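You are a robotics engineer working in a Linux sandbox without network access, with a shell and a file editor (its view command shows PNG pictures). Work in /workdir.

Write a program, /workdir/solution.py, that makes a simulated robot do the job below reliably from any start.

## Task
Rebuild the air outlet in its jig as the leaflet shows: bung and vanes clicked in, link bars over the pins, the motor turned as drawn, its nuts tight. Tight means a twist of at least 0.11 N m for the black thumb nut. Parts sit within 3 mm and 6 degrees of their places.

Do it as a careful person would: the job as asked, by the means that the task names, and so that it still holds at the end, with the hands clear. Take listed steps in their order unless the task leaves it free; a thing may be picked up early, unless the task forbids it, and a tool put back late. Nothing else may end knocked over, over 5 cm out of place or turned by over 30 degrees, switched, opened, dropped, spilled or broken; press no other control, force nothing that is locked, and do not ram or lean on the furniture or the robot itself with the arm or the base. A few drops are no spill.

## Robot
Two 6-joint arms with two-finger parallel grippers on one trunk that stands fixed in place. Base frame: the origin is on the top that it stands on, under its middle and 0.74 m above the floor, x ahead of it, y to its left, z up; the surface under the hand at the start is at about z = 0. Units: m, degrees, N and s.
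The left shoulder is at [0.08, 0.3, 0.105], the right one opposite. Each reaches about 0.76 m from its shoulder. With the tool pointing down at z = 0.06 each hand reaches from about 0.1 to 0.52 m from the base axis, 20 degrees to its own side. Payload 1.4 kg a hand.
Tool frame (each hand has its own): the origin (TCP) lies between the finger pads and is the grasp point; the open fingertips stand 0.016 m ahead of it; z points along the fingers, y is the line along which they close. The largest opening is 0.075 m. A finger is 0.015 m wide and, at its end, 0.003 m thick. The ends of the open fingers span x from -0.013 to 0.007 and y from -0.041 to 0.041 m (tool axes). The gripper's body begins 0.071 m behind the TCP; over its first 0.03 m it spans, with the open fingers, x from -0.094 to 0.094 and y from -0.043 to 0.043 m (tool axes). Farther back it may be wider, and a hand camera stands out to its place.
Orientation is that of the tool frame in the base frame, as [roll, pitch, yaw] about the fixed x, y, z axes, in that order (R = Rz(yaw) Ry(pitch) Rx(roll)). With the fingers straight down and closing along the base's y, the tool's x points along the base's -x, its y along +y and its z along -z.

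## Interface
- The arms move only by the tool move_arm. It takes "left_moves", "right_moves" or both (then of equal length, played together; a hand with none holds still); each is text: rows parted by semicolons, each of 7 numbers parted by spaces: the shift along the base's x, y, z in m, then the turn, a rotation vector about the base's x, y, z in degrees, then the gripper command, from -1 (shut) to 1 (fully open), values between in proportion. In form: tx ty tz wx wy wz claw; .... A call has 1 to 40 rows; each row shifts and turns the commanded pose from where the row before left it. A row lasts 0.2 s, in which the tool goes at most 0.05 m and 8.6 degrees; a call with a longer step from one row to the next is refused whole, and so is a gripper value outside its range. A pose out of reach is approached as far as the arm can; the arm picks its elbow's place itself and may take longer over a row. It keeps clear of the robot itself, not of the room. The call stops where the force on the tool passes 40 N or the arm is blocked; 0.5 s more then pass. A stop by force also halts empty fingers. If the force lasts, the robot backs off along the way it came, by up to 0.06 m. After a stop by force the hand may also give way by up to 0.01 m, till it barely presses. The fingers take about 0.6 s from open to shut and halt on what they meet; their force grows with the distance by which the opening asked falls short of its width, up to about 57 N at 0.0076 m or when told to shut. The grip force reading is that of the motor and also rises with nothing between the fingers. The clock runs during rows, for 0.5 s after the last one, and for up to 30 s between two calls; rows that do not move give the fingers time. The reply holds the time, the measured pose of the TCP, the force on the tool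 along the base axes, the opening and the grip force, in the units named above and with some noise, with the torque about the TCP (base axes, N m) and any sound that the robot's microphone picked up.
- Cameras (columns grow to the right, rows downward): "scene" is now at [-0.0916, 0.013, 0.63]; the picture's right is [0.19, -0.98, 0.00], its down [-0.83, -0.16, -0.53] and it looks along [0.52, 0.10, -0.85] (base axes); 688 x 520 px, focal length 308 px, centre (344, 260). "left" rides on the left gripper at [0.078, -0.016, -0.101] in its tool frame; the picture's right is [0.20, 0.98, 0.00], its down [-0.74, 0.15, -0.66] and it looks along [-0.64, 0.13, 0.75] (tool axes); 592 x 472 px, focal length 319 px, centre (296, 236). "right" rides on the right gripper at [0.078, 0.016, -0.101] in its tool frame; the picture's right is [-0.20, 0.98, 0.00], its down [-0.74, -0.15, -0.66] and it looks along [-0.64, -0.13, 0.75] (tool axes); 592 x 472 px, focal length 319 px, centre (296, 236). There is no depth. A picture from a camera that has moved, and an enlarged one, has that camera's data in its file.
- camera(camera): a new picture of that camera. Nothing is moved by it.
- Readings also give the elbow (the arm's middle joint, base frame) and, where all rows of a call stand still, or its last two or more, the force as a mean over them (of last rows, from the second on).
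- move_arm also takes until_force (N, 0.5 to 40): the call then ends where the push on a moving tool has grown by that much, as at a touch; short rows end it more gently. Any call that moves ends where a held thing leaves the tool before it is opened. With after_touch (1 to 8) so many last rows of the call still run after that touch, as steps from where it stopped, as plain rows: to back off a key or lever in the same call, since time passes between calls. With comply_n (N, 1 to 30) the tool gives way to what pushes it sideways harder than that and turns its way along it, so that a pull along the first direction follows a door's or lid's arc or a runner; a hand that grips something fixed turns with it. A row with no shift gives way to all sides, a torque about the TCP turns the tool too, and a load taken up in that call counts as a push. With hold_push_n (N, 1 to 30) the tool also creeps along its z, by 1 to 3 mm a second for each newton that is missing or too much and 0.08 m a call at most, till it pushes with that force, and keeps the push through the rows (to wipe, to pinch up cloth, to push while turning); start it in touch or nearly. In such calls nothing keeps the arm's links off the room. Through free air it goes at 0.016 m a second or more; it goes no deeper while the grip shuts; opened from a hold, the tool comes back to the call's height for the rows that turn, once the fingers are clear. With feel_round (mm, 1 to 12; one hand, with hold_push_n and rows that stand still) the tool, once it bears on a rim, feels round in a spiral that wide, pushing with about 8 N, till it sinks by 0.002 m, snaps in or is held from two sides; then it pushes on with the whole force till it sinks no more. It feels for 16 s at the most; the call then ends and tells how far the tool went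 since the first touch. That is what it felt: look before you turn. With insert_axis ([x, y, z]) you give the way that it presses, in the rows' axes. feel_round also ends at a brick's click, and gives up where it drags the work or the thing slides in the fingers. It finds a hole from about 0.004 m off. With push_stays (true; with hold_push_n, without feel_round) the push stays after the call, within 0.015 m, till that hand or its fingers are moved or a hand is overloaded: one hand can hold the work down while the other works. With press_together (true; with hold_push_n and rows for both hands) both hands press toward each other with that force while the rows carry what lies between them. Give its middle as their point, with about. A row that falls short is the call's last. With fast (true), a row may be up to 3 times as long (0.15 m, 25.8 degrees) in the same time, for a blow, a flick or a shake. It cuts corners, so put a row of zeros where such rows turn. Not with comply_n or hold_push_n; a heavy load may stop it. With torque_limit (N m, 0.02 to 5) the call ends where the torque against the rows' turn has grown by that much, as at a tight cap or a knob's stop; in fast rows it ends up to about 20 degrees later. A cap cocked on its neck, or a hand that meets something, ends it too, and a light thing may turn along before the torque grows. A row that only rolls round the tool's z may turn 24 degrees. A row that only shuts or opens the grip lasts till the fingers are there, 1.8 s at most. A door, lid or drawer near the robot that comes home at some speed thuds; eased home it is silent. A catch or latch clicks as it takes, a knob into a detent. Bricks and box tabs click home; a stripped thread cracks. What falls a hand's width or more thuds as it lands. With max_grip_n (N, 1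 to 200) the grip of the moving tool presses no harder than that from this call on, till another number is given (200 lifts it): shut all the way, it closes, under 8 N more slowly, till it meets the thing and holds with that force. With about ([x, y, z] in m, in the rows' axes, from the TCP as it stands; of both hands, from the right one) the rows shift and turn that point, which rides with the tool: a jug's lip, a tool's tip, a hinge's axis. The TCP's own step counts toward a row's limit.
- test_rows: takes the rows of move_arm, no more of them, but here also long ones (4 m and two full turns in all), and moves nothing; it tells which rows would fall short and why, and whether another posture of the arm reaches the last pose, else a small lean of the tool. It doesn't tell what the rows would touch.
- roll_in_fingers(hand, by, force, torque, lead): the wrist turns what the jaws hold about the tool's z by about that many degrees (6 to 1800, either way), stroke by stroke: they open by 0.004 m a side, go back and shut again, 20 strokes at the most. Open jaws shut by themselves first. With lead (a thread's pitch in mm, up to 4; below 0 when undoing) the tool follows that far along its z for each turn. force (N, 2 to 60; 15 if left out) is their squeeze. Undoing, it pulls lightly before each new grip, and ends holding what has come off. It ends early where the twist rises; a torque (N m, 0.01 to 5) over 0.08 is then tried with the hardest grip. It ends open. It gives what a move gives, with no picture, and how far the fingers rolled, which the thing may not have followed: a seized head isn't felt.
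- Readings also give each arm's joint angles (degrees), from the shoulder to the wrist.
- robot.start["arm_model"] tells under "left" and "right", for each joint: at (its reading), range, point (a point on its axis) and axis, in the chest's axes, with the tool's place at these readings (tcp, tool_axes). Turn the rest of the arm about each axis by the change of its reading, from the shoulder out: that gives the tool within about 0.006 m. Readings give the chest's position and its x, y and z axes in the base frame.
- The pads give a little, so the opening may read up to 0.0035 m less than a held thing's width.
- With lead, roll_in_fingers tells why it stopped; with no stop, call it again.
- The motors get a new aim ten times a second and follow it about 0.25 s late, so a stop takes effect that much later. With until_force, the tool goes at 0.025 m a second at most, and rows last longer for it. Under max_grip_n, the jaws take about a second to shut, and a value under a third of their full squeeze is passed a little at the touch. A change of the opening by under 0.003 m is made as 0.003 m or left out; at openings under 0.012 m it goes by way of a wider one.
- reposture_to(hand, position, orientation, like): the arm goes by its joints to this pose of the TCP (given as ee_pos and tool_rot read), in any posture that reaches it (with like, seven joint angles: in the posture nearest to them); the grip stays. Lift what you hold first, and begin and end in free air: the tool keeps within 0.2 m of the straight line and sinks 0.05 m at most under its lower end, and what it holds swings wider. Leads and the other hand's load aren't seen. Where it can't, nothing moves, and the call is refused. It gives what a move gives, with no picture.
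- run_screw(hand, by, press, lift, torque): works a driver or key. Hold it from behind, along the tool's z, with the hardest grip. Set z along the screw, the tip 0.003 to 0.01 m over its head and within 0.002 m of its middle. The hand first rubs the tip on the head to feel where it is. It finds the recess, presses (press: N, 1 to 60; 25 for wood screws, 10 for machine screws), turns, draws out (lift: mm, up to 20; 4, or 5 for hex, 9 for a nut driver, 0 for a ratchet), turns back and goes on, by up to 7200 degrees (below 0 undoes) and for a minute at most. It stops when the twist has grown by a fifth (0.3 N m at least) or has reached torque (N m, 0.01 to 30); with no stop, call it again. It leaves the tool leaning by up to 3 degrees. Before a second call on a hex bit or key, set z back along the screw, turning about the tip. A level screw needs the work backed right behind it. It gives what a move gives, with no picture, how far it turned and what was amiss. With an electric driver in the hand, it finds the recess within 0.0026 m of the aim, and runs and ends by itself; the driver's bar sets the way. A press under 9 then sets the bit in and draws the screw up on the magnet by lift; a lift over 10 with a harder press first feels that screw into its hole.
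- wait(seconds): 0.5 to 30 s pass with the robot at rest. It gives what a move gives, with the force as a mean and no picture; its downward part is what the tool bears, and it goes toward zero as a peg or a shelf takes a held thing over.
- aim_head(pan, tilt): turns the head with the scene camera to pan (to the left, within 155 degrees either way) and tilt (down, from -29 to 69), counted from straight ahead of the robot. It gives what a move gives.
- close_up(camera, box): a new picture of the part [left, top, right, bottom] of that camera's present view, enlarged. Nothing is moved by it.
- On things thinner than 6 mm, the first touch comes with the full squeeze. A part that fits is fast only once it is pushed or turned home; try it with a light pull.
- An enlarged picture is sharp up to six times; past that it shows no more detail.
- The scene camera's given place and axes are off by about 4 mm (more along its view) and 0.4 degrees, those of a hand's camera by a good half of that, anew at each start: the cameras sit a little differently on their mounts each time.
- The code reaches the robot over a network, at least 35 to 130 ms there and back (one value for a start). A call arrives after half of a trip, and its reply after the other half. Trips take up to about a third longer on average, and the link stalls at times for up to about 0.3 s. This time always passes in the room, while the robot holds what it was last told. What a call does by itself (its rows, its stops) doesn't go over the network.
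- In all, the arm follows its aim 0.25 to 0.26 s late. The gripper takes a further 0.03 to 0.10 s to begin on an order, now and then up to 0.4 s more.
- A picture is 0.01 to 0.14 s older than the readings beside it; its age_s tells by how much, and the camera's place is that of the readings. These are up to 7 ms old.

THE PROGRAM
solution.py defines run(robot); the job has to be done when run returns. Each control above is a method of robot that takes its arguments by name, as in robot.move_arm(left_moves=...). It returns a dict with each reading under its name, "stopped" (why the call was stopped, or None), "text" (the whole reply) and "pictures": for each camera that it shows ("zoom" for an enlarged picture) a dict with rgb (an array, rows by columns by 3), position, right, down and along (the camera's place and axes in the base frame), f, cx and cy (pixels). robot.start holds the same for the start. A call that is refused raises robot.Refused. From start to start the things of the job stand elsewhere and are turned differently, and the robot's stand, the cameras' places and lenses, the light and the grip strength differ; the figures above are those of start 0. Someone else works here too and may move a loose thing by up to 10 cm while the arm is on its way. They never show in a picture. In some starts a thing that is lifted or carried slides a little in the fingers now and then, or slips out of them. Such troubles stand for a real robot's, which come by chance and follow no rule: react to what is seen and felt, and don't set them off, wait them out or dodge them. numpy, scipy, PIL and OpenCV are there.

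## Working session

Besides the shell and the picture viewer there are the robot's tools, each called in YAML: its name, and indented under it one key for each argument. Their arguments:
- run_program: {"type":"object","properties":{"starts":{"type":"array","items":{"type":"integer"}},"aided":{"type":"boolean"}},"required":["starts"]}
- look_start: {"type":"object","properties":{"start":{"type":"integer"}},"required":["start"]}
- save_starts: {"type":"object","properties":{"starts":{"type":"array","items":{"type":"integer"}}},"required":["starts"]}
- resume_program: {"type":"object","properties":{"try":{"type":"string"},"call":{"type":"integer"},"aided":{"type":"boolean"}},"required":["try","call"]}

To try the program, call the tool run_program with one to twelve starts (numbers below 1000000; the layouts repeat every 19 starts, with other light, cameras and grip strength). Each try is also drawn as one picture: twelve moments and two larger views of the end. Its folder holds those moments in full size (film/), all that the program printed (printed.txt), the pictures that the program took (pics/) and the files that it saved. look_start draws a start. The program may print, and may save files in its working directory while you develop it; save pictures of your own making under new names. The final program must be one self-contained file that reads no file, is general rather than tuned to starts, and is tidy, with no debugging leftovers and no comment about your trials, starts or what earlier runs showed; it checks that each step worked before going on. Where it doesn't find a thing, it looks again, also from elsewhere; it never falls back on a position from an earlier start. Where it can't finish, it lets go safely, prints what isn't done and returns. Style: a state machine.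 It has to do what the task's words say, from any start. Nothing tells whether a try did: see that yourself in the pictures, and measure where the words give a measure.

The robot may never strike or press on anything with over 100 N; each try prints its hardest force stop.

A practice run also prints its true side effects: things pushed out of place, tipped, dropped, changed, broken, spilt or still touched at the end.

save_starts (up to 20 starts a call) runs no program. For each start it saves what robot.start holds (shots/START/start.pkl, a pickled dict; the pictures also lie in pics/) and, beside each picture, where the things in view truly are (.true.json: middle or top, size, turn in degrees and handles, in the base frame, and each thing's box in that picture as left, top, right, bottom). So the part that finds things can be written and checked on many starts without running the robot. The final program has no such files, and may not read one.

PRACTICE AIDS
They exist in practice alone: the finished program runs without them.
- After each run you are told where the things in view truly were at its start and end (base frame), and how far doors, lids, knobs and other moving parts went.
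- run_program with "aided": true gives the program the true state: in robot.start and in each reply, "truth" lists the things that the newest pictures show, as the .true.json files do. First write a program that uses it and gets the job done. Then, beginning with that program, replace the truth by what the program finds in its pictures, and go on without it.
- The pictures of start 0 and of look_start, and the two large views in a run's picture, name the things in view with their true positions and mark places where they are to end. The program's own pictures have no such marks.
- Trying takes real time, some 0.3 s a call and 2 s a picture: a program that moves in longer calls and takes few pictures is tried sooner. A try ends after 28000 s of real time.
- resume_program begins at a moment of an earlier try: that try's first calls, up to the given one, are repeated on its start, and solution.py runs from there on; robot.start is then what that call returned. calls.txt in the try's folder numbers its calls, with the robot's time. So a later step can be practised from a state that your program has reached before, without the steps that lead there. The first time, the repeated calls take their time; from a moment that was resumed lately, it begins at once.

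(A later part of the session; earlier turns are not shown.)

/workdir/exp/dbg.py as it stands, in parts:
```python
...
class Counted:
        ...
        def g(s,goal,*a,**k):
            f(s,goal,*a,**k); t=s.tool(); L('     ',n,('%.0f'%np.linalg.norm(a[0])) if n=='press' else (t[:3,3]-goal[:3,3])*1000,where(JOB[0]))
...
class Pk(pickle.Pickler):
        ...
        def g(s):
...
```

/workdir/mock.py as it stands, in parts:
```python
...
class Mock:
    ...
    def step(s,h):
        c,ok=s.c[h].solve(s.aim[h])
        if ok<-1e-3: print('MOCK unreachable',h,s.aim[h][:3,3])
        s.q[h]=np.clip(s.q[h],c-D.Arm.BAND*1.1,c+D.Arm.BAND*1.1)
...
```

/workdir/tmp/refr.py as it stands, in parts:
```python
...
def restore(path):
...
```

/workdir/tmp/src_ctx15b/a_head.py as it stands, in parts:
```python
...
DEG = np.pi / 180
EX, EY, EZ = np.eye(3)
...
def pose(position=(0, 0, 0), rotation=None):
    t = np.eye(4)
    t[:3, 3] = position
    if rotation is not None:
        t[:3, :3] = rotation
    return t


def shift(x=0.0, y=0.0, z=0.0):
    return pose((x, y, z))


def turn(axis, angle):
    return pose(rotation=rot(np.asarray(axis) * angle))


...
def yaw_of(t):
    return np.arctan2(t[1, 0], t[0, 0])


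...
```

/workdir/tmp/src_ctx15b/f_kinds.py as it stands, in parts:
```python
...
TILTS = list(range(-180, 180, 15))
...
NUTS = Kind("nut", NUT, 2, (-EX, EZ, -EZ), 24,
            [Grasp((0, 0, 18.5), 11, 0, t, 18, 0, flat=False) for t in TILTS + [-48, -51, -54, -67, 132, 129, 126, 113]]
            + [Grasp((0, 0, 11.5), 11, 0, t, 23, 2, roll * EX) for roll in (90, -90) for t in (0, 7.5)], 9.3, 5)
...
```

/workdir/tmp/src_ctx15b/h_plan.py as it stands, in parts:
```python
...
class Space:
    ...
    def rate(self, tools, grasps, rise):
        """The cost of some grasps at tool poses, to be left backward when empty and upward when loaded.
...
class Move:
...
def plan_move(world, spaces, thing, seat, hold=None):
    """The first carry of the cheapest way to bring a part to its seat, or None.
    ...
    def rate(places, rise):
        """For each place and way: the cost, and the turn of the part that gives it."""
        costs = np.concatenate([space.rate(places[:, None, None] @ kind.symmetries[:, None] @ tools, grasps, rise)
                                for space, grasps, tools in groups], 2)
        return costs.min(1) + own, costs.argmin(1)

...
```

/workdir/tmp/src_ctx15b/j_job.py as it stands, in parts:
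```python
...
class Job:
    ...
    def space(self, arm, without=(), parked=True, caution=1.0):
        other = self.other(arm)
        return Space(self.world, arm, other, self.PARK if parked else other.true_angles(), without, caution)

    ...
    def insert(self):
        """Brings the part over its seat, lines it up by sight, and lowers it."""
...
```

```bash
cd /workdir; cat src/j_job.py
```

```text
# -------------------------------------------------------------------------- the job

class Hold:
    """A part between the pads.  They centre and square it; in their plane it may shift and turn."""

    def __init__(self, arm, grasp, thing):
        self.arm, self.grasp, self.thing = arm, grasp, thing
        self.pads = inv(grasp.pose) @ grasp.pads
        free = self.freedoms()
        away = as_six(inv(arm.tool() @ self.pads) @ thing.pose @ grasp.pads)
        self.pose = self.pads @ offset(free @ np.linalg.lstsq(free, away, rcond=None)[0]) @ inv(grasp.pads)

    def freedoms(self):
        """The motions that the pads allow, in their axes: up, level, a tilt, and a spin of what is round."""
        up = unit(self.arm.tool()[2, :3] * (1, 0, 1))
        spin = self.grasp.pads[2, :3] * (not self.grasp.flat and not self.thing.kind.round)
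        return block_diag(np.c_[up, np.cross(EY, up)], np.c_[EY, spin])

    def doubt(self, up, level, tilt):
        """Covariance in the part's axes of such motions (mm, degrees)."""
        free = self.freedoms() * (up * MM, level * MM, tilt * DEG, max(tilt, 2) * DEG)
        change = adjoint(inv(self.pose) @ self.pads)
        return change @ (free @ free.T + spread(0.1, 0.4, 0.1, 0.7, 0.1, 0.7)) @ change.T

    def placed(self):
        return self.arm.tool() @ self.pose

    def firm(self):
        return self.arm.gap > 0.45 * self.grasp.width

    def balls(self):
        points = apply(self.pose, self.thing.kind.dots)
        return np.c_[points, np.full(len(points), 2 * MM)]


class Step:
    """One line of the leaflet, and how far it has got."""

    def __init__(self, name, kind, seat):
        self.name, self.kind, self.seat = name, kind, seat
        self.thing, self.done = None, False
        self.setbacks = self.effort = self.wound = 0
        self.twists, self.drags = [], [0.05]


class State(Enum):
    SURVEY = auto()
    CHOOSE = auto()
    FIND = auto()
    PLAN = auto()
    PICK = auto()
    SET_DOWN = auto()
    HAND_OVER = auto()
    INSERT = auto()
    FEEL = auto()
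    PRESS = auto()
    RELEASE = auto()
    CHECK = auto()
    REACH_NUT = auto()
    WIND = auto()
    CHECK_NUT = auto()
    RECOVER = auto()
    FINISH = auto()
    DONE = auto()


class Job:
    """The state machine.  Each state is the method of its name, which returns the next state."""

    PARK = np.array([0, -25, 95, 70, 90, 0]) * DEG
    MOST_SETBACKS, MOST_STATES = 8, 110
    SPIRAL = 2.2 * MM * np.array([(0, 0), (0, 1), (1, 1), (1, 0), (1, -1), (0, -1), (-1, -1), (-1, 0), (-1, 1), (0, 0),
                                  (1, 0), (2, 0.5), (2, -0.5), (1, 0), (-1, 0), (-2, -0.5), (-2, 0.5), (-1, 0), (0, 0)])
    SLIDES = (1, 1, 1.5), (5, 1.5, 4), (8, 6, 12)
    NUT_GRASP, NUT_OPENING = hand((0, 0, 29 * MM)), 42 * MM
    NUT_SQUEEZE, TIGHT, WHOLE_THREAD = 45, 0.2, 5.8 * 360

    def __init__(self, robot):
        self.robot = robot
        self.arms = [Arm(robot, side) for side in ("left", "right")]
        self.eyes = {arm: Eye(robot, arm.side, arm) for arm in self.arms}
        self.scene = Eye(robot, "scene")
        self.world = World()
        self.scout = Scout(self.world, self.arms)
        self.steps = [Step(*step) for step in LEAFLET_STEPS]
        self.step, self.arm = self.steps[0], self.arms[0]
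        self.move = None
        self.views = {arm: [] for arm in self.arms}

    def run(self):
        state = State.SURVEY
        while state is not State.DONE:
            self.step.effort += 1
            if self.step.effort > self.MOST_STATES or self.step.setbacks >= self.MOST_SETBACKS:
                state = State.FINISH
            try:
                state = getattr(self, state.name.lower())()
            except (Setback, self.robot.Refused) as trouble:
                print("%s, %s: %s" % (self.step.name, state.name.lower(), trouble))
                self.step.setbacks += 1
                self.arm.mishaps.append(self.arm.true_angles())
                state = State.RECOVER

    # -- getting about

    @property
    def eye(self):
        return self.eyes[self.arm]

    @property
    def hold(self):
        return self.arm.hold

    @property
    def seat(self):
        return self.world.frame @ self.step.seat

    def other(self, arm):
        return self.arms[arm is self.arms[0]]

    def space(self, arm, without=(), parked=True, caution=1.0):
        other = self.other(arm)
        return Space(self.world, arm, other, self.PARK if parked else other.true_angles(), without, caution)

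    def travel(self, posture):
        """Takes the working arm, with what it holds, to a posture.  If it is hemmed in, it goes back as it came."""
        arm, hold = self.arm, self.hold
        space = self.space(arm, [hold.thing] if hold else [], parked=False)
        while (way := space.route(posture, arm.gap, hold.balls() if hold else Space.NO_LOAD)) is None:
            if not arm.trail:
                arm.mishaps.append(posture)
                raise Setback("the %s arm finds no clear way" % arm.side)
            arm.travel([arm.true_angles(), arm.trail.pop()])
        arm.travel(way)
        arm.trail = list(way[1:][-2:])
        if hold and not hold.firm():
            raise Setback("the part has slipped out")

    def back_off(self):
        """Draws the empty hand back along its fingers or, failing that, upward."""
        tool = self.arm.tool()
        for goal in (tool @ shift(z=-0.03), shift(z=0.03) @ tool):
            with suppress(Setback, self.robot.Refused):
                self.arm.steer(goal, 8 * MM, free=False)
                return

    def use(self, arm, alone=True):
        """Makes an arm the working one.  If it is to work alone, the other gets out of its way."""
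        if arm is not self.arm:
            if alone and np.abs(self.arm.true_angles() - self.PARK).max() > 6 * DEG:
                self.travel(self.PARK)
            arm.take(self.arm.reply)
            arm.reset_aim()
            self.arm = arm

    def best_view(self, arm, points, weights):
        """The new viewpoint from which an arm sees the most of some points, and how much that is."""
        eye, q = self.eyes[arm], self.space(arm).viewpoints()
        cameras = arm.chain.tool(q) @ eye.mount
        seen = (points - cameras[:, None, :3, 3]) @ cameras[:, :3, :3]
        pixels = eye.whole.project(seen)
        shown = eye.whole.shows(pixels, 10) & (eye.whole.sample(pixels, eye.whole.covered)[..., 0] == 0)
        worth = (shown * sharpness(seen, eye.whole.f)) @ weights
        for before in self.views[arm]:
            worth *= 1 - np.exp(-np.sum((q - before) ** 2, 1) / (45 * DEG) ** 2)
        return worth.max(), q[worth.argmax()]

    def look_over(self, arms, points, weights=None):
        """Looks at some points from the best new viewpoint of any of some arms.  Tells whether the frame shows."""
        views = [(*self.best_view(arm, points, np.ones(len(points)) if weights is None else weights), arm)
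                 for arm in arms]
        _, posture, arm = max(views, key=lambda view: view[0] * (1 + (view[2] is self.arm)))
        self.use(arm)
        self.views[arm].append(posture)
        self.travel(posture)
        return self.scout.survey(self.eye)

    def search(self, found, most):
        """Looks at ever new parts of the table till something is found."""
        world = self.world
        for _ in range(most):
            if found():
                break
            cells = world.inside(world.CELLS, 0.03)
            self.look_over(self.arms, world.CELLS[cells], world.interest[cells])
        return found()

    # -- the states

    def survey(self):
        """Finds the frame, learns both arms' errors from it, and finds the other things."""
        world = self.world
        self.scout.survey(self.scene)
        for arm in self.arms:
            self.use(arm)
            self.travel(self.PARK)
            self.eye.find_mount()
        self.scout.survey(self.scene)
        if not self.search(lambda: world.frame is not None, 8):
            raise Setback("the frame is not found")
        marks = apply(world.frame, spots((0,), np.linspace(-225, 225, 16), DECK)[0])
        for arm in self.arms:
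            framed = (self.look_over([arm], marks) for _ in range(7))
            if not all(any(framed) for _ in range(4)):
                raise Setback("the %s camera does not find the frame" % arm.side)
        self.search(lambda: not world.lost(), 10)
        return State.CHOOSE

    def choose(self):
        """Takes up the first step that isn't done, with the leftmost part of its kind that isn't put off."""
        steps = [step for step in self.steps if not step.done]
        if not steps:
            return State.FINISH
        step = self.step = steps[0]
        if not step.thing:
            for arm in self.arms:
                arm.mishaps.clear()
            taken = [other.thing for other in self.steps]
            step.thing = max((thing for thing in self.world.things if thing.kind is step.kind and thing not in taken),
                             key=lambda thing: (not thing.put_off, -1 if thing.pose is None else thing.pose[1, 3]))
        return State.PLAN

    def find(self):
        """Looks for the part where it may be, then everywhere, and at last in its seat."""
        world, thing = self.world, self.step.thing
        self.views = {arm: [] for arm in self.arms}
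        self.scout.survey(self.eye)
        if self.search(lambda: thing.pose is not None, 6):
            return State.PLAN
        world.interest[:], thing.strayed = 1, True
        self.scout.survey(self.scene)
        if self.search(lambda: thing.pose is not None, 12):
            return State.PLAN
        if not thing.board:
            self.look_over(self.arms, self.seat[None, :3, 3])
            thing.pose = self.seat
            if self.scout.check(self.eye, thing, 0.04, 2, 2, 4, 3, 3, 3):
                return State.PLAN
            thing.pose = None
        raise Setback("it is not found")

    def plan(self):
        """Chooses the next carry, for the hand that holds the part or for either."""
        thing = self.step.thing
        if self.other(self.arm).hold:
            thing.pose = self.other(self.arm).hold.placed()
            self.use(self.other(self.arm))
        hold = self.hold
        if thing.pose is None:
            return State.FIND
        if thing.fitted:
            return State.REACH_NUT if self.step.twists else State.CHECK
        for caution in (1, 0.4, -0.2, -1):
            spaces = [self.space(arm, [thing], caution=caution) for arm in self.arms]
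            if move := plan_move(self.world, spaces, thing, self.seat, hold):
                self.move = move
                break
        else:
            if thing.strayed and not (hold or thing.put_off):
                thing.put_off, self.step.thing = True, None
            elif not hold:
                self.world.forget(thing.board or thing, thing.middle)
            raise Setback("no hand can bring it to its place")
        if hold:
            return self.delivery()
        thing.pose = thing.pose @ self.move.taken
        return State.PICK

    def delivery(self):
        return State.INSERT if self.move.final else State.HAND_OVER if self.move.taker else State.SET_DOWN

    def pick(self):
        thing, grasp, arm = self.step.thing, self.move.grasp, self.move.arm
        planned = thing.pose
        self.use(arm)
        self.travel(arm.postures(standoff(planned @ grasp.pose)))
        arm.grip(grasp.opening)
        if not self.scout.check(self.eye, thing, 0.03, 7, 7, 4, 3, 3, 7, flip=True):
            return self.miss()
        if not close_to(thing.pose, planned, 8 * MM, 8 * DEG):
            return State.PLAN
        arm.steer(thing.pose @ grasp.pose @ shift(z=-0.016), 0.01)
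        if not self.scout.check(self.eye, thing, 0.018, 1.5, 1.5, 1.5, 1, 1, 2):
            arm.steer(standoff(thing.pose @ grasp.pose), 0.01)
            return self.miss()
        self.seize(grasp)
        if self.move.final and thing.kind.sits(thing.pose, self.seat, 4.5 * MM, 6 * DEG):
            return State.PRESS
        arm.steer(shift(z=0.02) @ arm.tool(), free=False)
        return self.delivery()

    def seize(self, grasp):
        """Brings the open hand round the part, shuts it, and checks that it has the part as planned."""
        arm, thing = self.arm, self.step.thing
        arm.approach(thing.pose @ grasp.pose, 0.012 * arm.tool()[:3, 2], 1.8 * MM, 2 * DEG)
        if not close_to(arm.tool(), thing.pose @ grasp.pose, 3.5 * MM, 4 * DEG):
            raise Setback("the hand does not get round it")
        if grasp.by_touch:
            arm.press(thing.pose @ grasp.pose, -5 * EZ)
        arm.grip(0)
        if arm.gap < 0.45 * grasp.width:
            thing.board = None
            self.world.forget(thing, thing.middle)
            raise Setback("the fingers shut on nothing")
        if not -3.5 * MM < arm.gap - grasp.width < 1.5 * MM:
            raise Setback("the fingers shut to %.1f mm" % (arm.gap / MM))
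        arm.hold, thing.board, arm.clicked = Hold(arm, grasp, thing), None, False

    def miss(self):
        """The part is not where it was: it has to be looked for."""
        thing = self.step.thing
        print("%s: it is not where it was" % self.step.name)
        self.step.setbacks += 0.5
        thing.fitted = False
        self.world.forget(thing.board or thing, thing.middle)
        return State.FIND

    def look_at_load(self, *doubts):
        """Takes a picture of the held part and what is under it, and notes how it lies in the hand.

        The doubts are tried in turn; a wider one, or a fit that turns the part far, has to match better to count.
        """
        hold, eye = self.hold, self.eye
        kind = hold.thing.kind
        picture = eye.look(kind.around(hold.placed(), max(0.015, 0.05 - kind.size / 2)))
        whole = picture.cover
        guess = inv(eye.mount) @ hold.pose
        picture.cover += kind.model.shape.mute().at(guess)
        framed = self.scout.take_bearings(eye, picture, [hold.thing])
        picture.cover = whole
        fits = [locate(kind.model, picture, guess, hold.doubt(*doubt)) for doubt in doubts]
        for k, fit in enumerate(fits):
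            turned = np.linalg.norm(rotvec(inv(guess) @ fit.pose)) / DEG
            fit.merit = fit.support + 0.5 * fit.colour - 0.045 * k - 0.008 * max(turned - 4, 0)
        fit = max(fits, key=lambda fit: fit.merit)
        if fit.support > 0.5:
            hold.pose = eye.mount @ fit.pose
        return framed

    def set_down(self):
        arm, hold, put = self.arm, self.hold, self.move.put
        self.travel(arm.postures(shift(z=0.025) @ put @ inv(hold.pose)))
        self.look_at_load(*self.SLIDES)
        arm.steer(put @ inv(hold.pose), 4 * MM, free=False)
        arm.press(put @ inv(hold.pose), -3 * EZ)
        return State.RELEASE

    def hand_over(self):
        """Holds the part out for the other hand, and lets go once that has it."""
        giver, hold, (taker, grasp) = self.arm, self.hold, self.move.taker
        self.travel(giver.postures(self.move.put @ inv(hold.pose)))
        self.look_at_load(*self.SLIDES)
        hold.thing.pose = hold.placed()
        self.use(taker, alone=False)
        self.travel(taker.postures(hold.thing.pose @ grasp.pose @ shift(z=-0.05)))
        taker.grip(grasp.opening)
        taker.steer(hold.thing.pose @ grasp.pose @ shift(z=-0.028))
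        self.scout.check(self.eye, hold.thing, 0.02, 3, 3, 3, 2, 2, 2)
        self.seize(grasp)
        giver.hold = None
        self.use(giver, alone=False)
        giver.grip(hold.grasp.opening)
        self.back_off()
        return State.PLAN

    def height(self):
        """How far the held part is over its seat."""
        return self.hold.placed()[2, 3] - self.move.put[2, 3]

    def aside(self):
        """How far the held part is beside its seat."""
        return np.linalg.norm((self.hold.placed() - self.move.put)[:2, 3])

    def insert(self):
        """Brings the part over its seat, lines it up by sight, and lowers it."""
        arm, hold, put, entry = self.arm, self.hold, self.move.put, self.step.kind.entry
        self.travel(arm.postures(shift(z=entry + 0.014) @ put @ inv(hold.pose)))
        self.look_at_load(*self.SLIDES)
        over = shift(z=entry + 0.004) @ put
        arm.steer(over @ inv(hold.pose))
        if not self.look_at_load((0.7, 0.7, 1), (5, 1.5, 4)) and not self.scout.take_bearings(
                self.eye, self.eye.look(), [hold.thing]):
            raise Setback("the frame is not seen")
        arm.approach(over @ inv(hold.pose), -0.009 * EZ, np.array([1, 0.9, 4]) * MM, 1.2 * DEG, 2)
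        arm.steer(shift(z=0.002) @ put @ inv(hold.pose), 3 * MM, free=False)
        arm.press(arm.tool(), -4 * EZ, put[:3, 3])
        return State.FEEL if self.height() > 0.5 * entry else State.PRESS

    def feel(self):
        """Slides the part about on the rim that it stands on, till it sinks."""
        arm, hold, put = self.arm, self.hold, self.move.put
        rim = self.height()
        for point in self.SPIRAL[:10 if self.step.kind is NUTS else None]:
            goal = shift(*point, self.height()) @ put
            force = 2 * unit((goal - hold.placed())[:3, 3]) - 5 * EZ
            arm.steer(goal @ inv(hold.pose), 1.2 * MM, free=False, rest=1,
                      give=arm.give(arm.true_angles(), force, goal[:3, 3]))
            rim = max(rim, self.height())
            if self.height() < rim - 3.5 * MM:
                break
        return State.PRESS

    def press(self):
        """Pushes the part home, harder and harder; if it stays high, it is lifted for a new try."""
        arm, hold, kind = self.arm, self.hold, self.step.kind
        home = arm.tool()
        for force in range(5, kind.push + 1, 4):
            if arm.clicked or (not kind.clicks and self.height() < 0.5 * MM):
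                break
            home[2, 3] = arm.tool()[2, 3] - np.clip(self.height(), None, 3 * MM)
            try:
                arm.press(home, -force * EZ, self.move.put[:3, 3])
            except Stopped:
                break
        for _ in range(1 if self.height() < 2.5 * MM else 2):
            home[2, 3] = arm.tool()[2, 3] - min(self.height(), 0)
            arm.press(home, np.zeros(3))
        if not hold.firm():
            raise Setback("the part has slipped out")
        touch, aside = self.height(), self.aside()
        if (touch > 2.5 * MM or aside > 6 * MM) and not (kind.clicks and arm.clicked):
            arm.steer(shift(z=kind.entry + 0.005 - min(touch, 0)) @ arm.tool(), free=False)
            hold.pose = inv(arm.tool()) @ shift(z=min(kind.entry - touch, 0)) @ hold.placed()
            raise Setback("it stands %.0f mm over its seat and %.0f mm beside it" % (touch / MM, aside / MM))
        if kind.clicks and not arm.clicked:
            print("%s: no click was heard" % self.step.name)
            hold.thing.strayed = True
        hold.thing.fitted = True
        return State.RELEASE

    def release(self):
        hold, self.arm.hold = self.hold, None
        hold.thing.pose = self.move.put
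        self.arm.grip(hold.grasp.opening)
        self.back_off()
        return State.PLAN

    def check(self):
        """Looks whether the part sits where it should; if that isn't plain, also from elsewhere."""
        step, thing, seat = self.step, self.step.thing, self.move.put
        clicked, seen = step.kind.clicks and self.arm.clicked, False
        leeway = np.array([3, 3, 5.5 if step.kind is NUTS else 3]) * MM
        for margin, elsewhere in ((0.025, False), (0.07, False), (0.04, True)):
            if elsewhere:
                self.look_over([self.arm], seat[None, :3, 3])
            if self.scout.check(self.eye, thing, margin, 1, 1, 2, 1.5, 1.5, 1.5):
                seen = True
                if step.kind.sits(thing.pose, seat, leeway, 6 * DEG):
                    break
        else:
            if clicked:
                print("%s: it clicked in, but the pictures do not bear that out" % step.name)
            elif seen:
                thing.fitted = False
                raise Setback("it does not sit in its place")
            elif step.kind is not NUTS:
                return self.miss()
        if step.kind is NUTS:
            return State.REACH_NUT
        thing.pose, thing.fast, step.done = seat, step.kind.clicks, True
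        return State.CHOOSE

    def nut_tools(self, angles, rise=0.0):
        """Tool poses round the nut, turned so far from the arm's line to it."""
        x, y, z = self.seat[:3, 3]
        bearing = np.arctan2(y - self.arm.chain.points[0, 1], x - self.arm.chain.points[0, 0])
        return flat_pose(x, y, z + rise, bearing + np.asarray(angles) * DEG) @ self.NUT_GRASP

    def swing(self, start, end, sink=0.0, **options):
        angles = np.linspace(start, end, int(abs(end - start) / 7.5) + 2)[1:]
        self.arm.follow(self.arm.postures(self.nut_tools(angles, -sink)), **options)

    def reach_nut(self):
        """Brings the nearer hand down round the nut, wound up for a stroke."""
        self.use(min(self.arms, key=lambda arm: np.linalg.norm(arm.chain.points[0] - self.seat[:3, 3])))
        arm = self.arm
        self.travel(arm.postures(self.nut_tools(90, 0.03)))
        arm.grip(self.NUT_OPENING)
        self.scout.take_bearings(self.eye, self.eye.look())
        arm.approach(self.nut_tools(90, 0.016), -0.012 * EZ, 3.5 * MM, 3 * DEG)
        arm.steer(self.nut_tools(90), free=False)
        return State.WIND

    def wind(self):
        """Gives the nut a stroke: half a turn, or a short one once it resists.

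        It is tight when, in two of three strokes, the twist less the wrist's own drag was well over what is asked.
        Before it has been wound down its whole thread, that takes five of six strokes.
        """
        arm, step = self.arm, self.step
        arm.grip(0, max_grip_n=self.NUT_SQUEEZE if len(step.twists) < 18 else 200)
        if arm.gap < 8 * MM:
            step.twists, step.wound, step.thing.fitted = [], 0, False
        if abs(arm.gap - 17 * MM) > 2.5 * MM:
            raise Setback("the fingers shut to %.1f mm" % (arm.gap / MM))
        end = 45 if step.twists and step.twists[-1] > self.TIGHT / 2 else -90
        try:
            self.swing(90, end, 1.5 * MM, free=False, rest=1, torque_limit=self.TIGHT)
            step.twists.append(arm.torque[2] - np.median(step.drags))
        except Stopped as reason:
            step.twists.append(self.TIGHT * (1 if "torque" in str(reason) else 0.9))
        arm.grip(self.NUT_OPENING, max_grip_n=200)
        reached = wrap(yaw_of(arm.tool()) - yaw_of(self.nut_tools(0))) / DEG
        step.wound += 90 - reached
        strokes = 3 if step.wound > self.WHOLE_THREAD else 6
        if sum(twist >= self.TIGHT for twist in step.twists[-strokes:]) >= strokes - 1:
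            return State.CHECK_NUT
        self.swing(reached, 90)
        step.drags.append(-arm.torque[2])
        return State.WIND

    def check_nut(self):
        """Looks whether the nut resists because it is down, not because it jams on the way."""
        nut = self.step.thing
        self.back_off()
        nut.pose = down = shift(z=-THREAD * MM) @ self.seat
        self.scout.take_bearings(self.eye, self.eye.look())
        if self.scout.check(self.eye, nut, 0.05, 0.5, 0.5, 2, 0.7, 0.7, 0.1) and nut.pose[2, 3] > down[2, 3] + 1.5 * MM:
            self.step.twists, self.step.wound = [0] * len(self.step.twists), 0
            raise Setback("it stands %.1f mm high" % ((nut.pose - down)[2, 3] / MM))
        nut.pose, self.step.done = down, True
        return State.CHOOSE

    def recover(self):
        """Gets the hand free after a setback, and goes on from what is known."""
        arm, hold = self.arm, self.hold
        if hold:
            there = self.aside() < 0.012 and not self.move.taker
            if hold.firm():
                return State.PRESS if there and self.move.final and self.height() < 3 * MM else State.PLAN
            arm.hold, hold.thing.pose, hold.thing.strayed = None, self.move.put, True
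            if not there:
                self.world.forget(hold.thing, hold.placed()[:3, 3])
        with suppress(Setback, self.robot.Refused):
            if arm.claw == -1:
                arm.grip(arm.gap + 0.02, max_grip_n=200)
        if arm.tool()[2, 3] < 0.085 or self.other(arm).hold:
            self.back_off()
        return State.CHOOSE if self.world.frame is not None else State.SURVEY

    def let_go(self):
        """Lowers what the hand holds till it rests on something, and opens the hand."""
        arm, hold, self.arm.hold = self.arm, self.hold, None
        if hold:
            low = apply(hold.placed(), hold.thing.kind.corners)[:, 2].min()
            with suppress(Setback, self.robot.Refused):
                arm.steer(shift(z=-low) @ arm.tool(), free=False, until_force=6)
            hold.thing.pose = hold.placed()
        self.recover()

    def finish(self):
        """Lets go, takes the hands away and tells what isn't done."""
        for arm in self.arm, self.other(self.arm):
            try:
                self.use(arm, alone=False)
                self.let_go()
                self.travel(self.PARK)
            except (Setback, self.robot.Refused) as trouble:
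                print("the %s arm is not parked: %s" % (arm.side, trouble))
        left = [step.name for step in self.steps if not step.done]
        print("Not done: " + ", ".join(left) if left else "The outlet is rebuilt.")
        return State.DONE


def run(robot):
    Job(robot).run()
```

```bash
cd /workdir; awk '$1>=440' runs/038_start101/log.txt | cut -c1-220 | tail -70; grep -n "NUT\b\|^NUT\|^BUNG\|^TRAY" -A4 src/c_models.py | head -60
```

```text
 455       steer [-1.   0.5 -0.5] F[0.1 2.  2.1] gap 36.5
 457       steer [-1.8  0.6 -1. ] off [  -6.3 -274.6   11.9] [-40.4  93.2  81.9] F[-0.2  0.5 -3. ] gap 16.8
 457 nut 2 insert t924 real1461 right off [  -6.3 -274.6   11.9] [-40.4  93.2  81.9] F[-0.2  0.5 -3. ] gap 16.8
 458    !! None stopped in row 36 (right hand): the held thing left the tool; the commanded pose is now the measured one
 459   SETBACK Stopped('stopped in row 36 (right hand): the held thing left the tool; the commanded pose is now the measured one')
 459 nut 2 recover t934 real1470 right off [  45.3 -106.    93.6] [ 46.2 -30.9 -52.3] F[-0.4  0.  -0.2] gap 0.0
 460 nut 2 choose t935 real1471 right F[-0.1 -0.2  0.4] gap 20.0
 460 nut 2 plan t935 real1471 right F[-0.1 -0.2  0.4] gap 20.0
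 460 nut 2 find t935 real1471 right F[-0.1 -0.2  0.4] gap 20.0
 461    frame True 1.00 n127 m0.99 tcp moved [-0.8  0.6 -0.8] [0.1 0.3 0.1] 
 461   survey right [ 218.1 -296.4  210.2] walls [ 800. -620.  620.] lost ['nut']
 462    fit nut OK sup 0.95 n124 col 0.71 sh 0.77 at [ 322.4 -315.7   18.3] yaw -105 up -1.00 moved [0.3 0.5 1.2 0.5 0.  9. ] n120
 462 nut 2 plan t935 real1475 right F[-0.1 -0.2  0.4] gap 20.0
 462   SETBACK Setback('no hand can bring it to its place')
 462 nut 2 recover t935 real1491 right F[-0.1 -0.2  0.4] gap 20.0
 462 nut 2 choose t935 real1491 right F[-0.1 -0.2  0.4] gap 20.0
 462 nut 2 plan t935 real1491 right F[-0.1 -0.2  0.4] gap 20.0
 462   SETBACK Setback('no hand can bring it to its place')
 462 nut 2 recover t935 real1505 right F[-0.1 -0.2  0.4] gap 20.0
 462 nut 2 choose t935 real1505 right F[-0.1 -0.2  0.4] gap 20.0
 462 nut 2 plan t935 real1505 right F[-0.1 -0.2  0.4] gap 20.0
 462 nut 2 find t935 real1505 right F[-0.1 -0.2  0.4] gap 20.0
 463    frame True 1.00 n125 m1.00 tcp moved [-0.1 -0.   0.1] [ 0.  0. -0.] 
 463   survey right [ 217.9 -296.4  210.3] walls [ 800. -620.  620.] lost ['nut']
 464    fit nut OK sup 0.92 n121 col 0.70 sh 0.77 at [ 322.3 -315.8   18.3] yaw -102 up -1.00 moved [-0.   0.6  1.2  0.5 -0.1  5.9] n121
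 464 nut 2 plan t935 real1517 right F[-0.1 -0.2  0.4] gap 20.0
 464   SETBACK Setback('no hand can bring it to its place')
 464 nut 2 recover t935 real1529 right F[-0.1 -0.2  0.4] gap 20.0
 464 nut 2 choose t935 real1529 right F[-0.1 -0.2  0.4] gap 20.0
 464 nut 2 plan t935 real1529 right F[-0.1 -0.2  0.4] gap 20.0
 464 nut 2 find t935 real1529 right F[-0.1 -0.2  0.4] gap 20.0
 465    frame True 1.00 n126 m1.00 tcp moved [-0.1  0.   0.1] [-0.  0. -0.] 
 465   survey right [ 217.9 -296.4  210.5] walls [ 800. -620.  620.] lost ['nut']
 466    fit nut OK sup 0.96 n122 col 0.65 sh 0.77 at [ 322.3 -315.9   18.2] yaw 150 up -1.00 moved [ 1.5 -0.7  1.3 -0.2 -0.4 -3.9] n122
 466 nut 2 plan t935 real1536 right F[-0.1 -0.2  0.4] gap 20.0
 466   SETBACK Setback('no hand can bring it to its place')
 466 nut 2 recover t935 real1545 right F[-0.1 -0.2  0.4] gap 20.0
 466 nut 2 choose t935 real1545 right F[-0.1 -0.2  0.4] gap 20.0
 466 nut 2 plan t935 real1545 right F[-0.1 -0.2  0.4] gap 20.0
 466 nut 2 find t935 real1545 right F[-0.1 -0.2  0.4] gap 20.0
 467    frame True 1.00 n125 m1.00 tcp moved [-0.1  0.   0.1] [-0.  0. -0.] 
 467   survey right [ 217.8 -296.3  210.5] walls [ 800. -620.  620.] lost ['nut']
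 468    fit nut OK sup 0.95 n124 col 0.69 sh 0.77 at [ 322.1 -315.9   18.4] yaw -14 up -1.00 moved [-1.1 -0.4  1.1  0.1  0.5  3.9] n123
 468 nut 2 plan t935 real1553 right F[-0.1 -0.2  0.4] gap 20.0
 468   SETBACK Setback('no hand can bring it to its place')
 468 nut 2 recover t935 real1564 right F[-0.1 -0.2  0.4] gap 20.0
 468 nut 2 choose t935 real1564 right F[-0.1 -0.2  0.4] gap 20.0
 468 nut 2 plan t935 real1564 right F[-0.1 -0.2  0.4] gap 20.0
 468 nut 2 find t935 real1564 right F[-0.1 -0.2  0.4] gap 20.0
 469    frame True 1.00 n126 m1.00 tcp moved [-0.   0.   0.1] [-0.  0. -0.] 
 469   survey right [ 217.8 -296.3  210.6] walls [ 800. -620.  620.] lost ['nut']
 470    fit nut OK sup 0.96 n122 col 0.69 sh 0.78 at [ 322.1 -315.9   18.5] yaw -75 up -1.00 moved [-0.6  0.9  1.   0.4  0.1 -8.9] n124
 470 nut 2 plan t935 real1573 right F[-0.1 -0.2  0.4] gap 20.0
 470   SETBACK Setback('no hand can bring it to its place')
 470 nut 2 recover t935 real1583 right F[-0.1 -0.2  0.4] gap 20.0
 470 nut 2 choose t935 real1583 right F[-0.1 -0.2  0.4] gap 20.0
 470 nut 2 plan t935 real1583 right F[-0.1 -0.2  0.4] gap 20.0
 470 nut 2 find t935 real1583 right F[-0.1 -0.2  0.4] gap 20.0
 471    frame True 1.00 n125 m1.00 tcp moved [-0.   0.   0.1] [-0.  0. -0.] 
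 471   survey right [ 217.8 -296.3  210.7] walls [ 800. -620.  620.] lost ['nut']
 472    fit nut OK sup 0.96 n122 col 0.68 sh 0.78 at [ 322.  -316.    18.6] yaw 139 up -1.00 moved [ 1.3 -0.7  0.9 -0.3 -0.4  1.2] n125
 472 nut 2 plan t935 real1591 right F[-0.1 -0.2  0.4] gap 20.0
 472   SETBACK Setback('no hand can bring it to its place')
 472 nut 2 finish t935 real1600 right F[-0.1 -0.2  0.4] gap 20.0
 472 SKIPPED nut 2
 472 nut 2 recover t935 real1600 right F[-0.1 -0.2  0.4] gap 20.0
 472 nut 2 choose t935 real1600 right F[-0.1 -0.2  0.4] gap 20.0
 472 nut 2 finish t935 real1600 right F[-0.1 -0.2  0.4] gap 20.0
 472 nut 2 recover t935 real1600 right F[-0.1 -0.2  0.4] gap 20.0
 474 nut 2 recover t1023 real1609 left F[ 0.4 -0.7 -0.2] gap 33.9
79:BUNG_BODY = join([lathe([(5.5, 0), (7, 2.5), (7, 10.6)]), lathe([(11, 10.6), (11, 13.6)]),
80-                  lathe([(8, 13.6), (8, 25), (7, 26)])])
81:BUNG = Model(BUNG_BODY, ("red", 1, dots(BUNG_BODY, 60)))
82-SLEEVE, HEAD = lathe([(5.5, 0), (5.5, 12)]), lathe([(8.95, 12), (8.95, 23)])
83:NUT = Model(SLEEVE + HEAD + hole(circle(2.25, n=12), 23),
84-            ("brass", 1, dots(lathe([(5.5, 0), (5.5, 8)]), 30)), ("black|grey", 1, dots(HEAD, 40)))
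85-
86-# The wooden boards that the parts come on, and the leaflet, which leans back.
87-HOLDERS = [shift(0, y * MM, 20 * MM) for y in (60, 20, -20, -60)]
--
95:TRAY = Model(join([box(-55.4, 55.4, -75, 75, 0, 8), lathe([(12.1, 8), (12.1, 19.7)], *COLLAR),
96-                   hole(circle(7.4, *COLLAR), 19.7)]
97-                  + [lathe([(1.6, 8), (1.6, 15)], -32, y, n=8).mute() for y in (0, -48)]),
98-             ("wood", 3, spots((-48, -16, 16, 48), (-68, -23, 23, 68), 8)), rim(55, 75))
99-LEAN = shift(z=3 * MM) @ turn(EY, -60 * DEG)
```

```bash
cd /workdir; cat > tmp/p101.py <<'EOF'
import sys; sys.path.insert(0,'/workdir/tmp')
from refr import *
job=restore('runs/038_start101/snap0464.z')
w=job.world; step=[s for s in job.steps if not s.done][0]; job.step=step; thing=step.thing
print(step.name, thing and thing.pose)
if thing.pose is None:
    thing.pose=pose((0.3224,-0.3157,0.0183))@turn(EX,np.pi)@pose(-NUTS.middle)
for t in w.things:
    if t.pose is not None and not t.board: print(t.kind.name,(t.middle*1000).round(1),round(yaw_of(t.pose)/DEG))
np.set_printoptions(precision=2,suppress=True,linewidth=200)
for caution in (1,-1):
    spaces=[job.space(a,[thing],caution=caution) for a in job.arms]
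    for sp in spaces:
        tools=np.array([g.pose for g in NUTS.grasps])
        c=sp.rate(thing.pose[None,None,None]@NUTS.symmetries[:,None]@tools,NUTS.grasps,0.02)[0]
        print(caution,sp.arm.side,c.min(0))
    print(plan_move(w,spaces,thing,job.seat))
EOF
python3 tmp/p101.py; grep -n "COLLAR" src/c_models.py | head -3; sed -n 1,150p src/g_world.py
```

```text
nut 2 None
frame [326.5   0.   19.5] 0
leaflet [622.9 -10.7 130.1] 6
vane board [440.1 140.9  37.1] 7
vane board [ 460.5 -187.2   37.2] 1
link board [357.3 396.5   8.5] 10
motor board [ 348.7 -373.5    9.9] -1
link bar [344.1 -60.1  65. ] 0
link bar [344.9 107.9  65. ] 0
motor [ 325.7 -180.9   21. ] 0
bung [314.4 203.1  23.4] 0
nut [ 352.7 -178.1   33.9] 0
nut [ 322.4 -315.7   18.3] 0
vane [323.2 165.   43.8] 0
vane [323.1 127.   43.8] 0
vane [322.9  89.   43.8] 0
vane [322.7  51.   43.8] 0
vane [322.5  -3.   43.8] 0
vane [322.3 -41.   43.8] 0
vane [322.1 -79.   43.8] 0
vane [ 322.  -117.    43.8] 0
1 left [inf inf inf inf inf inf inf inf inf inf inf inf inf inf inf inf inf inf inf inf inf inf inf inf inf inf inf inf inf inf inf inf inf inf inf inf]
1 right [inf inf inf inf inf inf inf inf inf inf inf inf inf inf inf inf inf inf inf inf inf inf inf inf inf inf inf inf inf inf inf inf inf inf inf inf]
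None
-1 left [inf inf inf inf inf inf inf inf inf inf inf inf inf inf inf inf inf inf inf inf inf inf inf inf inf inf inf inf inf inf inf inf inf inf inf inf]
-1 right [inf inf inf inf inf inf inf inf inf inf inf inf inf inf inf inf inf inf inf inf inf inf inf inf inf inf inf inf inf inf inf inf inf inf inf inf]
None
94:COLLAR = (29.1, -31.2)
95:TRAY = Model(join([box(-55.4, 55.4, -75, 75, 0, 8), lathe([(12.1, 8), (12.1, 19.7)], *COLLAR),
96:                   hole(circle(7.4, *COLLAR), 19.7)]

# ------------------------------------------------------------------------ the world

class Thing:
    """Something on the table; its pose is None while it isn't known.

    A vane that still stands on its board knows that board and its holder there.
    What has strayed may lie in any way; if it is hemmed in, it is put off till its like are gone.
    """

    def __init__(self, kind, board=None, holder=None):
        self.kind, self.board, self.holder = kind, board, holder
        self.pose = None
        self.fitted = self.fast = self.strayed = self.put_off = False

    @property
    def middle(self):
        return apply(self.pose, self.kind.middle)

    def shape(self):
        return (RACK if self.kind is RACKS else self.kind.model).shape.at(self.pose)


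class World:
    """The things of the job, and a map of the table in cells."""

    CELL = 0.02
    XS, YS = np.arange(0.02, 0.85, CELL), np.arange(-0.96, 0.97, CELL)
    CELLS = np.stack([*np.meshgrid(XS, YS, indexing="ij"), np.zeros((len(XS), len(YS)))], -1)
    LEVELS = np.array([0, 5, 8, 17, DECK]) * MM

    def __init__(self):
        self.things = [Thing(kind) for kind in KINDS if kind is not VANES for _ in range(kind.count)]
        self.things += [Thing(VANES, board, holder) for board in self.lost(RACKS) for holder in HOLDERS]
        self.table, self.bare = np.zeros((2,) + self.CELLS.shape[:2], bool)
        self.interest = np.ones(self.table.shape)

    def known(self, *kinds):
        return [thing for thing in self.things if thing.kind in (kinds or KINDS) and thing.pose is not None]

    def lost(self, *kinds):
        return [thing for thing in self.things if thing.kind in (kinds or KINDS) and thing.pose is None
                and not thing.board]

    @property
    def frame(self):
        return self.things[0].pose

    def clicked_in(self):
        return [thing for thing in self.things if thing.fast]

    def model(self, thing):
        """What a thing looks like: the frame with what is fast in it, a board with the vanes still on it."""
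        if thing.kind is FRAMES and self.clicked_in():
            parts = join(part.shape() for part in self.clicked_in()).at(inv(thing.pose))
            return Model(FRAME.shape + parts, *FRAME.patches)
        if thing.kind is RACKS:
            return loaded_rack([vane.holder for vane in self.things if vane.board is thing])
        return FALLEN_VANE if thing.kind is VANES and thing.strayed and not thing.fitted else thing.kind.model

    def shapes(self, without=(), near=None, within=0.2):
        """The known things as obstacles; given a point, only those round it."""
        return join(thing.shape().mute() for thing in self.known() if thing not in without and (
            near is None or np.linalg.norm(thing.middle - near) < within + thing.kind.size / 2))

    def move(self, thing, placed):
        """Gives a thing its pose, or None, and with a board the vanes on it."""
        thing.pose = placed
        for vane in self.things:
            if vane.board is thing:
                vane.pose = None if placed is None else placed @ vane.holder

    def twin_at(self, thing, placed):
        """Whether another thing of the same kind is known to be at a pose."""
        kind = thing.kind
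        apart = 0.012 if kind is VANES else min(0.025 + 0.1 * kind.size, 0.035)
        return any(np.linalg.norm(other.middle - apply(placed, kind.middle)) < apart
                   for other in self.known(kind) if other is not thing)

    def admit(self, thing, placed):
        """Puts a thing where it was seen, unless another stands there.  Parts within a board were misjudged."""
        kind = thing.kind
        shape = kind.model.shape.at(placed)
        if self.twin_at(thing, placed):
            return False
        rivals = [other for other in self.known() if not other.board
                  and min(shape.distance(apply(other.pose, other.kind.dots)).min(),
                          other.shape().distance(apply(placed, kind.dots)).min()) < -3 * MM]
        if kind.grasps and rivals:
            return False
        for other in rivals:
            if not other.fitted and other.kind is not FRAMES:
                self.move(other, None)
        self.move(thing, placed)
        return True

    def forget(self, thing, round_):
        """Notes that a thing is not where it was, and must be somewhere round a point."""
        self.move(thing, None)
        thing.strayed = True
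        self.interest = 0.02 + np.exp(-0.5 * np.sum((self.CELLS - round_)[..., :2] ** 2, 2) / 0.1 ** 2)

    def settle(self, kind, placed, eye):
        """Moves a pose along the line of sight till it rests on what is under it."""
        placed = kind.laid(kind.squared(placed))
        way = apply(placed, kind.middle) - eye
        low = apply(placed, kind.corners)[:, 2].min()
        ground = join(thing.shape() for thing in self.known(FRAMES, *BOARD_KINDS))
        for height in sorted(self.LEVELS, key=lambda z: abs(z - low)) if kind.grasps else [0]:
            moved = pose(way * (height - low) / way[2]) @ placed
            gap = ground.distance(apply(moved, kind.dots)).min()
            if not kind.grasps or (gap > -2 * MM and (height == 0 or gap < 2 * MM)):
                return moved
        return placed

    def walls(self):
        """How far the table is known to reach: ahead, to the right and to the left."""
        xs, ys = (values[self.table.sum(axis) >= 5] for axis, values in ((1, self.XS), (0, self.YS)))
        return xs.max(initial=0.66), ys.min(initial=-0.46), ys.max(initial=0.46)

    def inside(self, points, margin=0.08):
        """Which points lie on the table, or so little beyond what is known of it."""
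        far, right, left = self.walls()
        x, y = points[..., 0], points[..., 1]
        return (x > 0.01) & (x < far + margin) & (y > right - margin) & (y < left + margin)

    def note_table(self, picture):
        """Notes which cells a picture shows, and which of them as bare table."""
        seen = apply(inv(picture.pose), self.CELLS)
        pixels = picture.project(seen)
        shown = picture.shows(pixels, 3) & (picture.sample(pixels, picture.covered)[..., 0] == 0)
        shown &= np.linalg.norm(seen, axis=2) < picture.f / 250
        table = shown & (picture.sample(pixels, picture.colour("table", 1))[..., 0] > 0.7)
        self.table |= table
        self.bare = np.where(shown, table, self.bare)
        self.interest *= 1 - 0.9 * shown * sharpness(seen, picture.f)

    def free_spots(self, without):
        """Middles of bare patches of the table, with the room round each."""
        points = self.CELLS + (0, 0, 0.004)
        gone = without.shape().distance(points) < 0.015
        room = np.minimum(ndimage.distance_transform_edt(np.pad(self.bare | gone, 1))[1:-1, 1:-1] * self.CELL,
                          self.shapes([without]).distance(points, most=0.12))
        return self.CELLS[room > 0.055], room[room > 0.055]


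def sharpness(seen, f):
    """How well a camera makes out small things at some points in its axes, from 0 to 1."""
    return np.minimum(1, (f / 850 / np.linalg.norm(seen, axis=-1)) ** 3)
```

```bash
cd /workdir; grep -n "def finger_balls" -A16 src/*.py; grep -n "def fingers" -A14 src/*.py; cat >> tmp/p101.py <<'EOF'
sp=spaces[1]
for name,P in (('here',thing.pose),('here+1.2',shift(z=.0012)@thing.pose),('table',pose((0.22,-0.25,0.0115))@turn(EX,np.pi)@pose(-NUTS.middle))):
    for caution in (1,-1):
        sp=job.space(job.arms[1],[thing],caution=caution)
        c=sp.rate(P[None,None,None]@NUTS.symmetries[:,None]@tools,NUTS.grasps,0.02)[0]
        print(name,caution,[(t,round(x,1)) for t,x in zip(TILTS+[-48,-51,-54,-67,132,129,126,113],c.min(0)) if np.isfinite(x)])
EOF
python3 tmp/p101.py | tail -6; cat src/i_scout.py
```

```text
src/c_models.py:142:def finger_balls(gap):
src/c_models.py-143-    """Balls (m) that fill both fingers, in tool axes."""
src/c_models.py-144-    table = np.array(FINGER[:-1])
src/c_models.py-145-    table = np.r_[[(-56, 8, -94, 2, 28)], table]
src/c_models.py-146-    balls = []
src/c_models.py-147-    for z, n in ((14.7, 3), (9.5, 3), (4, 4), (-4, 4), (-12, 4), (-25, 4), (-39, 4), (-54, 4)):
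src/c_models.py-148-        near, far, inner, outer = (np.interp(z, table[:, 0], column) for column in table.T[1:])
src/c_models.py-149-        r = (outer - inner) / 2
src/c_models.py-150-        balls += [(x, side * (gap / MM / 2 + inner + r), z, r)
src/c_models.py-151-                  for x in np.linspace(near - r, far + r, n) for side in (1, -1)]
src/c_models.py-152-    return np.array(balls) * MM
src/c_models.py-153-
src/c_models.py-154-
src/c_models.py-155-def hand_balls(tool, gap):
src/c_models.py-156-    """Balls (m) that cover the gripper at a tool pose."""
src/c_models.py-157-    balls = np.r_[np.multiply(GRIPPER_BALLS, MM), finger_balls(gap)]
src/c_models.py-158-    return apply(tool, balls[:, :3]), balls[:, 3]
src/c_models.py:111:def fingers(gap):
src/c_models.py-112-    """The gripper as its own camera sees it, in tool axes."""
src/c_models.py-113-    half = gap / MM / 2
src/c_models.py-114-    shape = box(-94, 14, -50, 50, -120, -59).mute()
src/c_models.py-115-    for side in (1, -1):
src/c_models.py-116-        shape += loft([level(rectangle(far, near, *sorted((side * (half + a), side * (half + b)))), z)
src/c_models.py-117-                       for z, near, far, a, b in FINGER]).only(lambda x, y, z: z > -38)
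src/c_models.py-118-        shape += hull([(x, side * (half + y), z) for z, near, far, outer in
src/c_models.py-119-                       ((-41, 7, -56, 20), (-52, 8, -94, 28), (-70, 8, -94, 28))
src/c_models.py-120-                       for x in (near, far) for y in (2, outer)])
src/c_models.py-121-    return shape
src/c_models.py-122-
src/c_models.py-123-
src/c_models.py-124-
src/c_models.py-125-# Balls (x, y, z, radius) that cover the left arm's links when it stands upright, and its gripper.
here 1 []
here -1 []
here+1.2 1 []
here+1.2 -1 [(-180, np.float64(1.0))]
table 1 []
table -1 [(-180, np.float64(1.0))]



# -------------------------------------------------------------------- finding things

class Scout:
    """Finds things in the cameras' pictures and keeps the world up to date."""

    def __init__(self, world, arms):
        self.world, self.arms = world, arms

    def hide_robot(self, picture):
        for middles, radii in [arm.balls() for arm in self.arms] + [(MAST_BALLS[:, :3], MAST_BALLS[:, 3])]:
            picture.hide_balls(middles, radii)
        return picture

    def obstacles(self, picture, thing, placed):
        """What may hide a thing, in the camera's axes."""
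        company = [other for other in self.world.things if thing in (other, other.board)]
        shape = self.world.shapes(company, apply(placed, thing.kind.middle))
        if thing.kind is RAIL_BOARDS:
            shape += join(BAR_BODY.mute().at(placed @ seat) for seat in RAIL_SEATS)
        return shape.at(inv(picture.pose))

    def take_bearings(self, eye, picture, without=()):
        """Corrects an arm's calibration by the frame, if its picture shows that."""
        world = self.world
        if world.frame is None:
            return False
        obstacles = world.shapes([world.things[0], *world.clicked_in(), *without], world.frame[:3, 3], 0.3)
        return eye.find_frame(picture, world.model(world.things[0]), world.frame, obstacles.at(inv(picture.pose)))

    def fit(self, picture, thing, guesses, doubts, expected):
        """The best pose of a thing near one of some guesses, or None.

        Less is asked of what was expected there, but not of a strayed vane: seen edge on, it half fits in any tilt.
        """
        kind, model, to_camera = thing.kind, self.world.model(thing), inv(picture.pose)
        share, count = (0.1, 20) if expected else (0.4, 50) if kind.size > 0.3 else (0.7, 20)
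        best, placed = None, None
        for guess in guesses:
            obstacles = self.obstacles(picture, thing, guess)
            fit = locate(model, picture, to_camera @ guess, kind.doubt(guess, *doubts), obstacles)
            fit.share = picture.sees(apply(fit.pose, kind.dots), obstacles).mean()
            fit.striking = fit.share > kind.glimpse and fit.support + fit.colour > 1.55
            fit.merit -= fit.share < share and not fit.striking
            if best is None or fit.merit > best.merit:
                best, placed = fit, picture.pose @ fit.pose
                if kind.round:
                    placed = placed @ turn(EZ, -as_six(inv(guess) @ placed)[5])
        support = best.support + 0.2 * (expected and not (kind is VANES and thing.strayed))
        plain = best.share >= share and support > kind.plain and support + best.colour > 1.05
        return placed if best.count >= count and (plain or best.striking) else None

    def check(self, eye, thing, margin, *doubts, flip=False):
        """Looks whether a thing is near where it is thought to be, and notes just where."""
        whole = thing.board or thing
        picture = eye.look((whole if flip else thing).kind.around((whole if flip else thing).pose, margin))
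        if thing.fitted:
            self.take_bearings(eye, picture)
        guesses = [whole.pose]
        if flip and len(whole.kind.symmetries) == 1:
            guesses.append(pose(whole.middle) @ turn(EZ, np.pi) @ pose(-whole.middle) @ whole.pose)
        placed = self.fit(picture, whole, guesses, doubts, True)
        if placed is None or self.world.twin_at(whole, placed):
            return False
        self.world.move(whole, placed if thing.fitted or thing.board else thing.kind.laid(placed))
        return True

    def survey(self, eye):
        """Takes a picture and looks all over it for what is missing.  Tells whether it shows the frame."""
        world, picture = self.world, eye.look()
        framed = eye.arm and self.take_bearings(eye, picture)
        world.note_table(self.hide_robot(picture))
        in_view = picture.covered
        for kind in KINDS:
            for thing in world.lost(kind):
                grounds = (*BOARD_KINDS, FRAMES) if thing.strayed else BOARD_KINDS
                others = [other.shape() for other in world.known() if not (kind.grasps and other.kind in grounds)]
                others += [JIG_RIM.at(other.pose) for other in world.known(FRAMES) if kind not in (BUNGS, NUTS)]
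                others += [BASE_PLATE.at(arm.chain.foot) for arm in self.arms]
                picture.covered = in_view.copy()
                picture.mask(join(others).at(inv(picture.pose)), 4 * MM)
                if not self.spot(eye, picture, thing):
                    break
        return framed

    def spot(self, eye, picture, thing):
        """Scans a picture for a thing's colours, and takes a closer look at the likeliest places."""
        world, kind, origin = self.world, thing.kind, picture.pose[:3, 3]
        rests = kind.rests[:1]
        if thing.strayed and kind.grasps:
            rests = [shift(z=height * MM) @ rest for rest in kind.rests for height in (0, DECK)]
        found = [hit for rest in rests for hit in scan(world.model(thing), picture, rest, world.inside)
                 if kind is not LEAFLETS or abs(yaw_of(hit[1])) < 50 * DEG]
        found = [guess for score, guess in sorted(found, key=lambda hit: -hit[0])[:12] if score > 0.45]
        for _ in range(3):
            if not found:
                break
            middle = apply(found[0], kind.middle)
            same = [np.linalg.norm(apply(guess, kind.middle) - middle) < 0.4 * kind.size for guess in found]
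            guesses = [world.settle(kind, guess, origin) for guess, near in zip(found, same) if near][:4]
            found = [guess for guess, near in zip(found, same) if not near]
            close = picture if kind.size > 0.3 else self.hide_robot(eye.look(kind.around(guesses[0], 0.03), 5))
            width, swivel = 3 + 40 * kind.size, 3 + 0.3 / kind.size
            rounds = [(width, width, 4, tilt, tilt, swivel) for tilt in ((1, 12) if kind.grasps else (1,))]
            if kind is VANES:
                close.mask(join(other.shape() for other in world.known(VANES, NUTS)).at(inv(close.pose)), MM)
                guesses, rounds = tumble(VANE_PROFILE, close, middle), [(4, 4, 6, 5, 5, 5)]
            for doubts in rounds:
                placed = self.fit(close, thing, guesses, doubts, False)
                if placed is not None and world.admit(thing, world.settle(kind, placed, origin)):
                    return True
        return False
```

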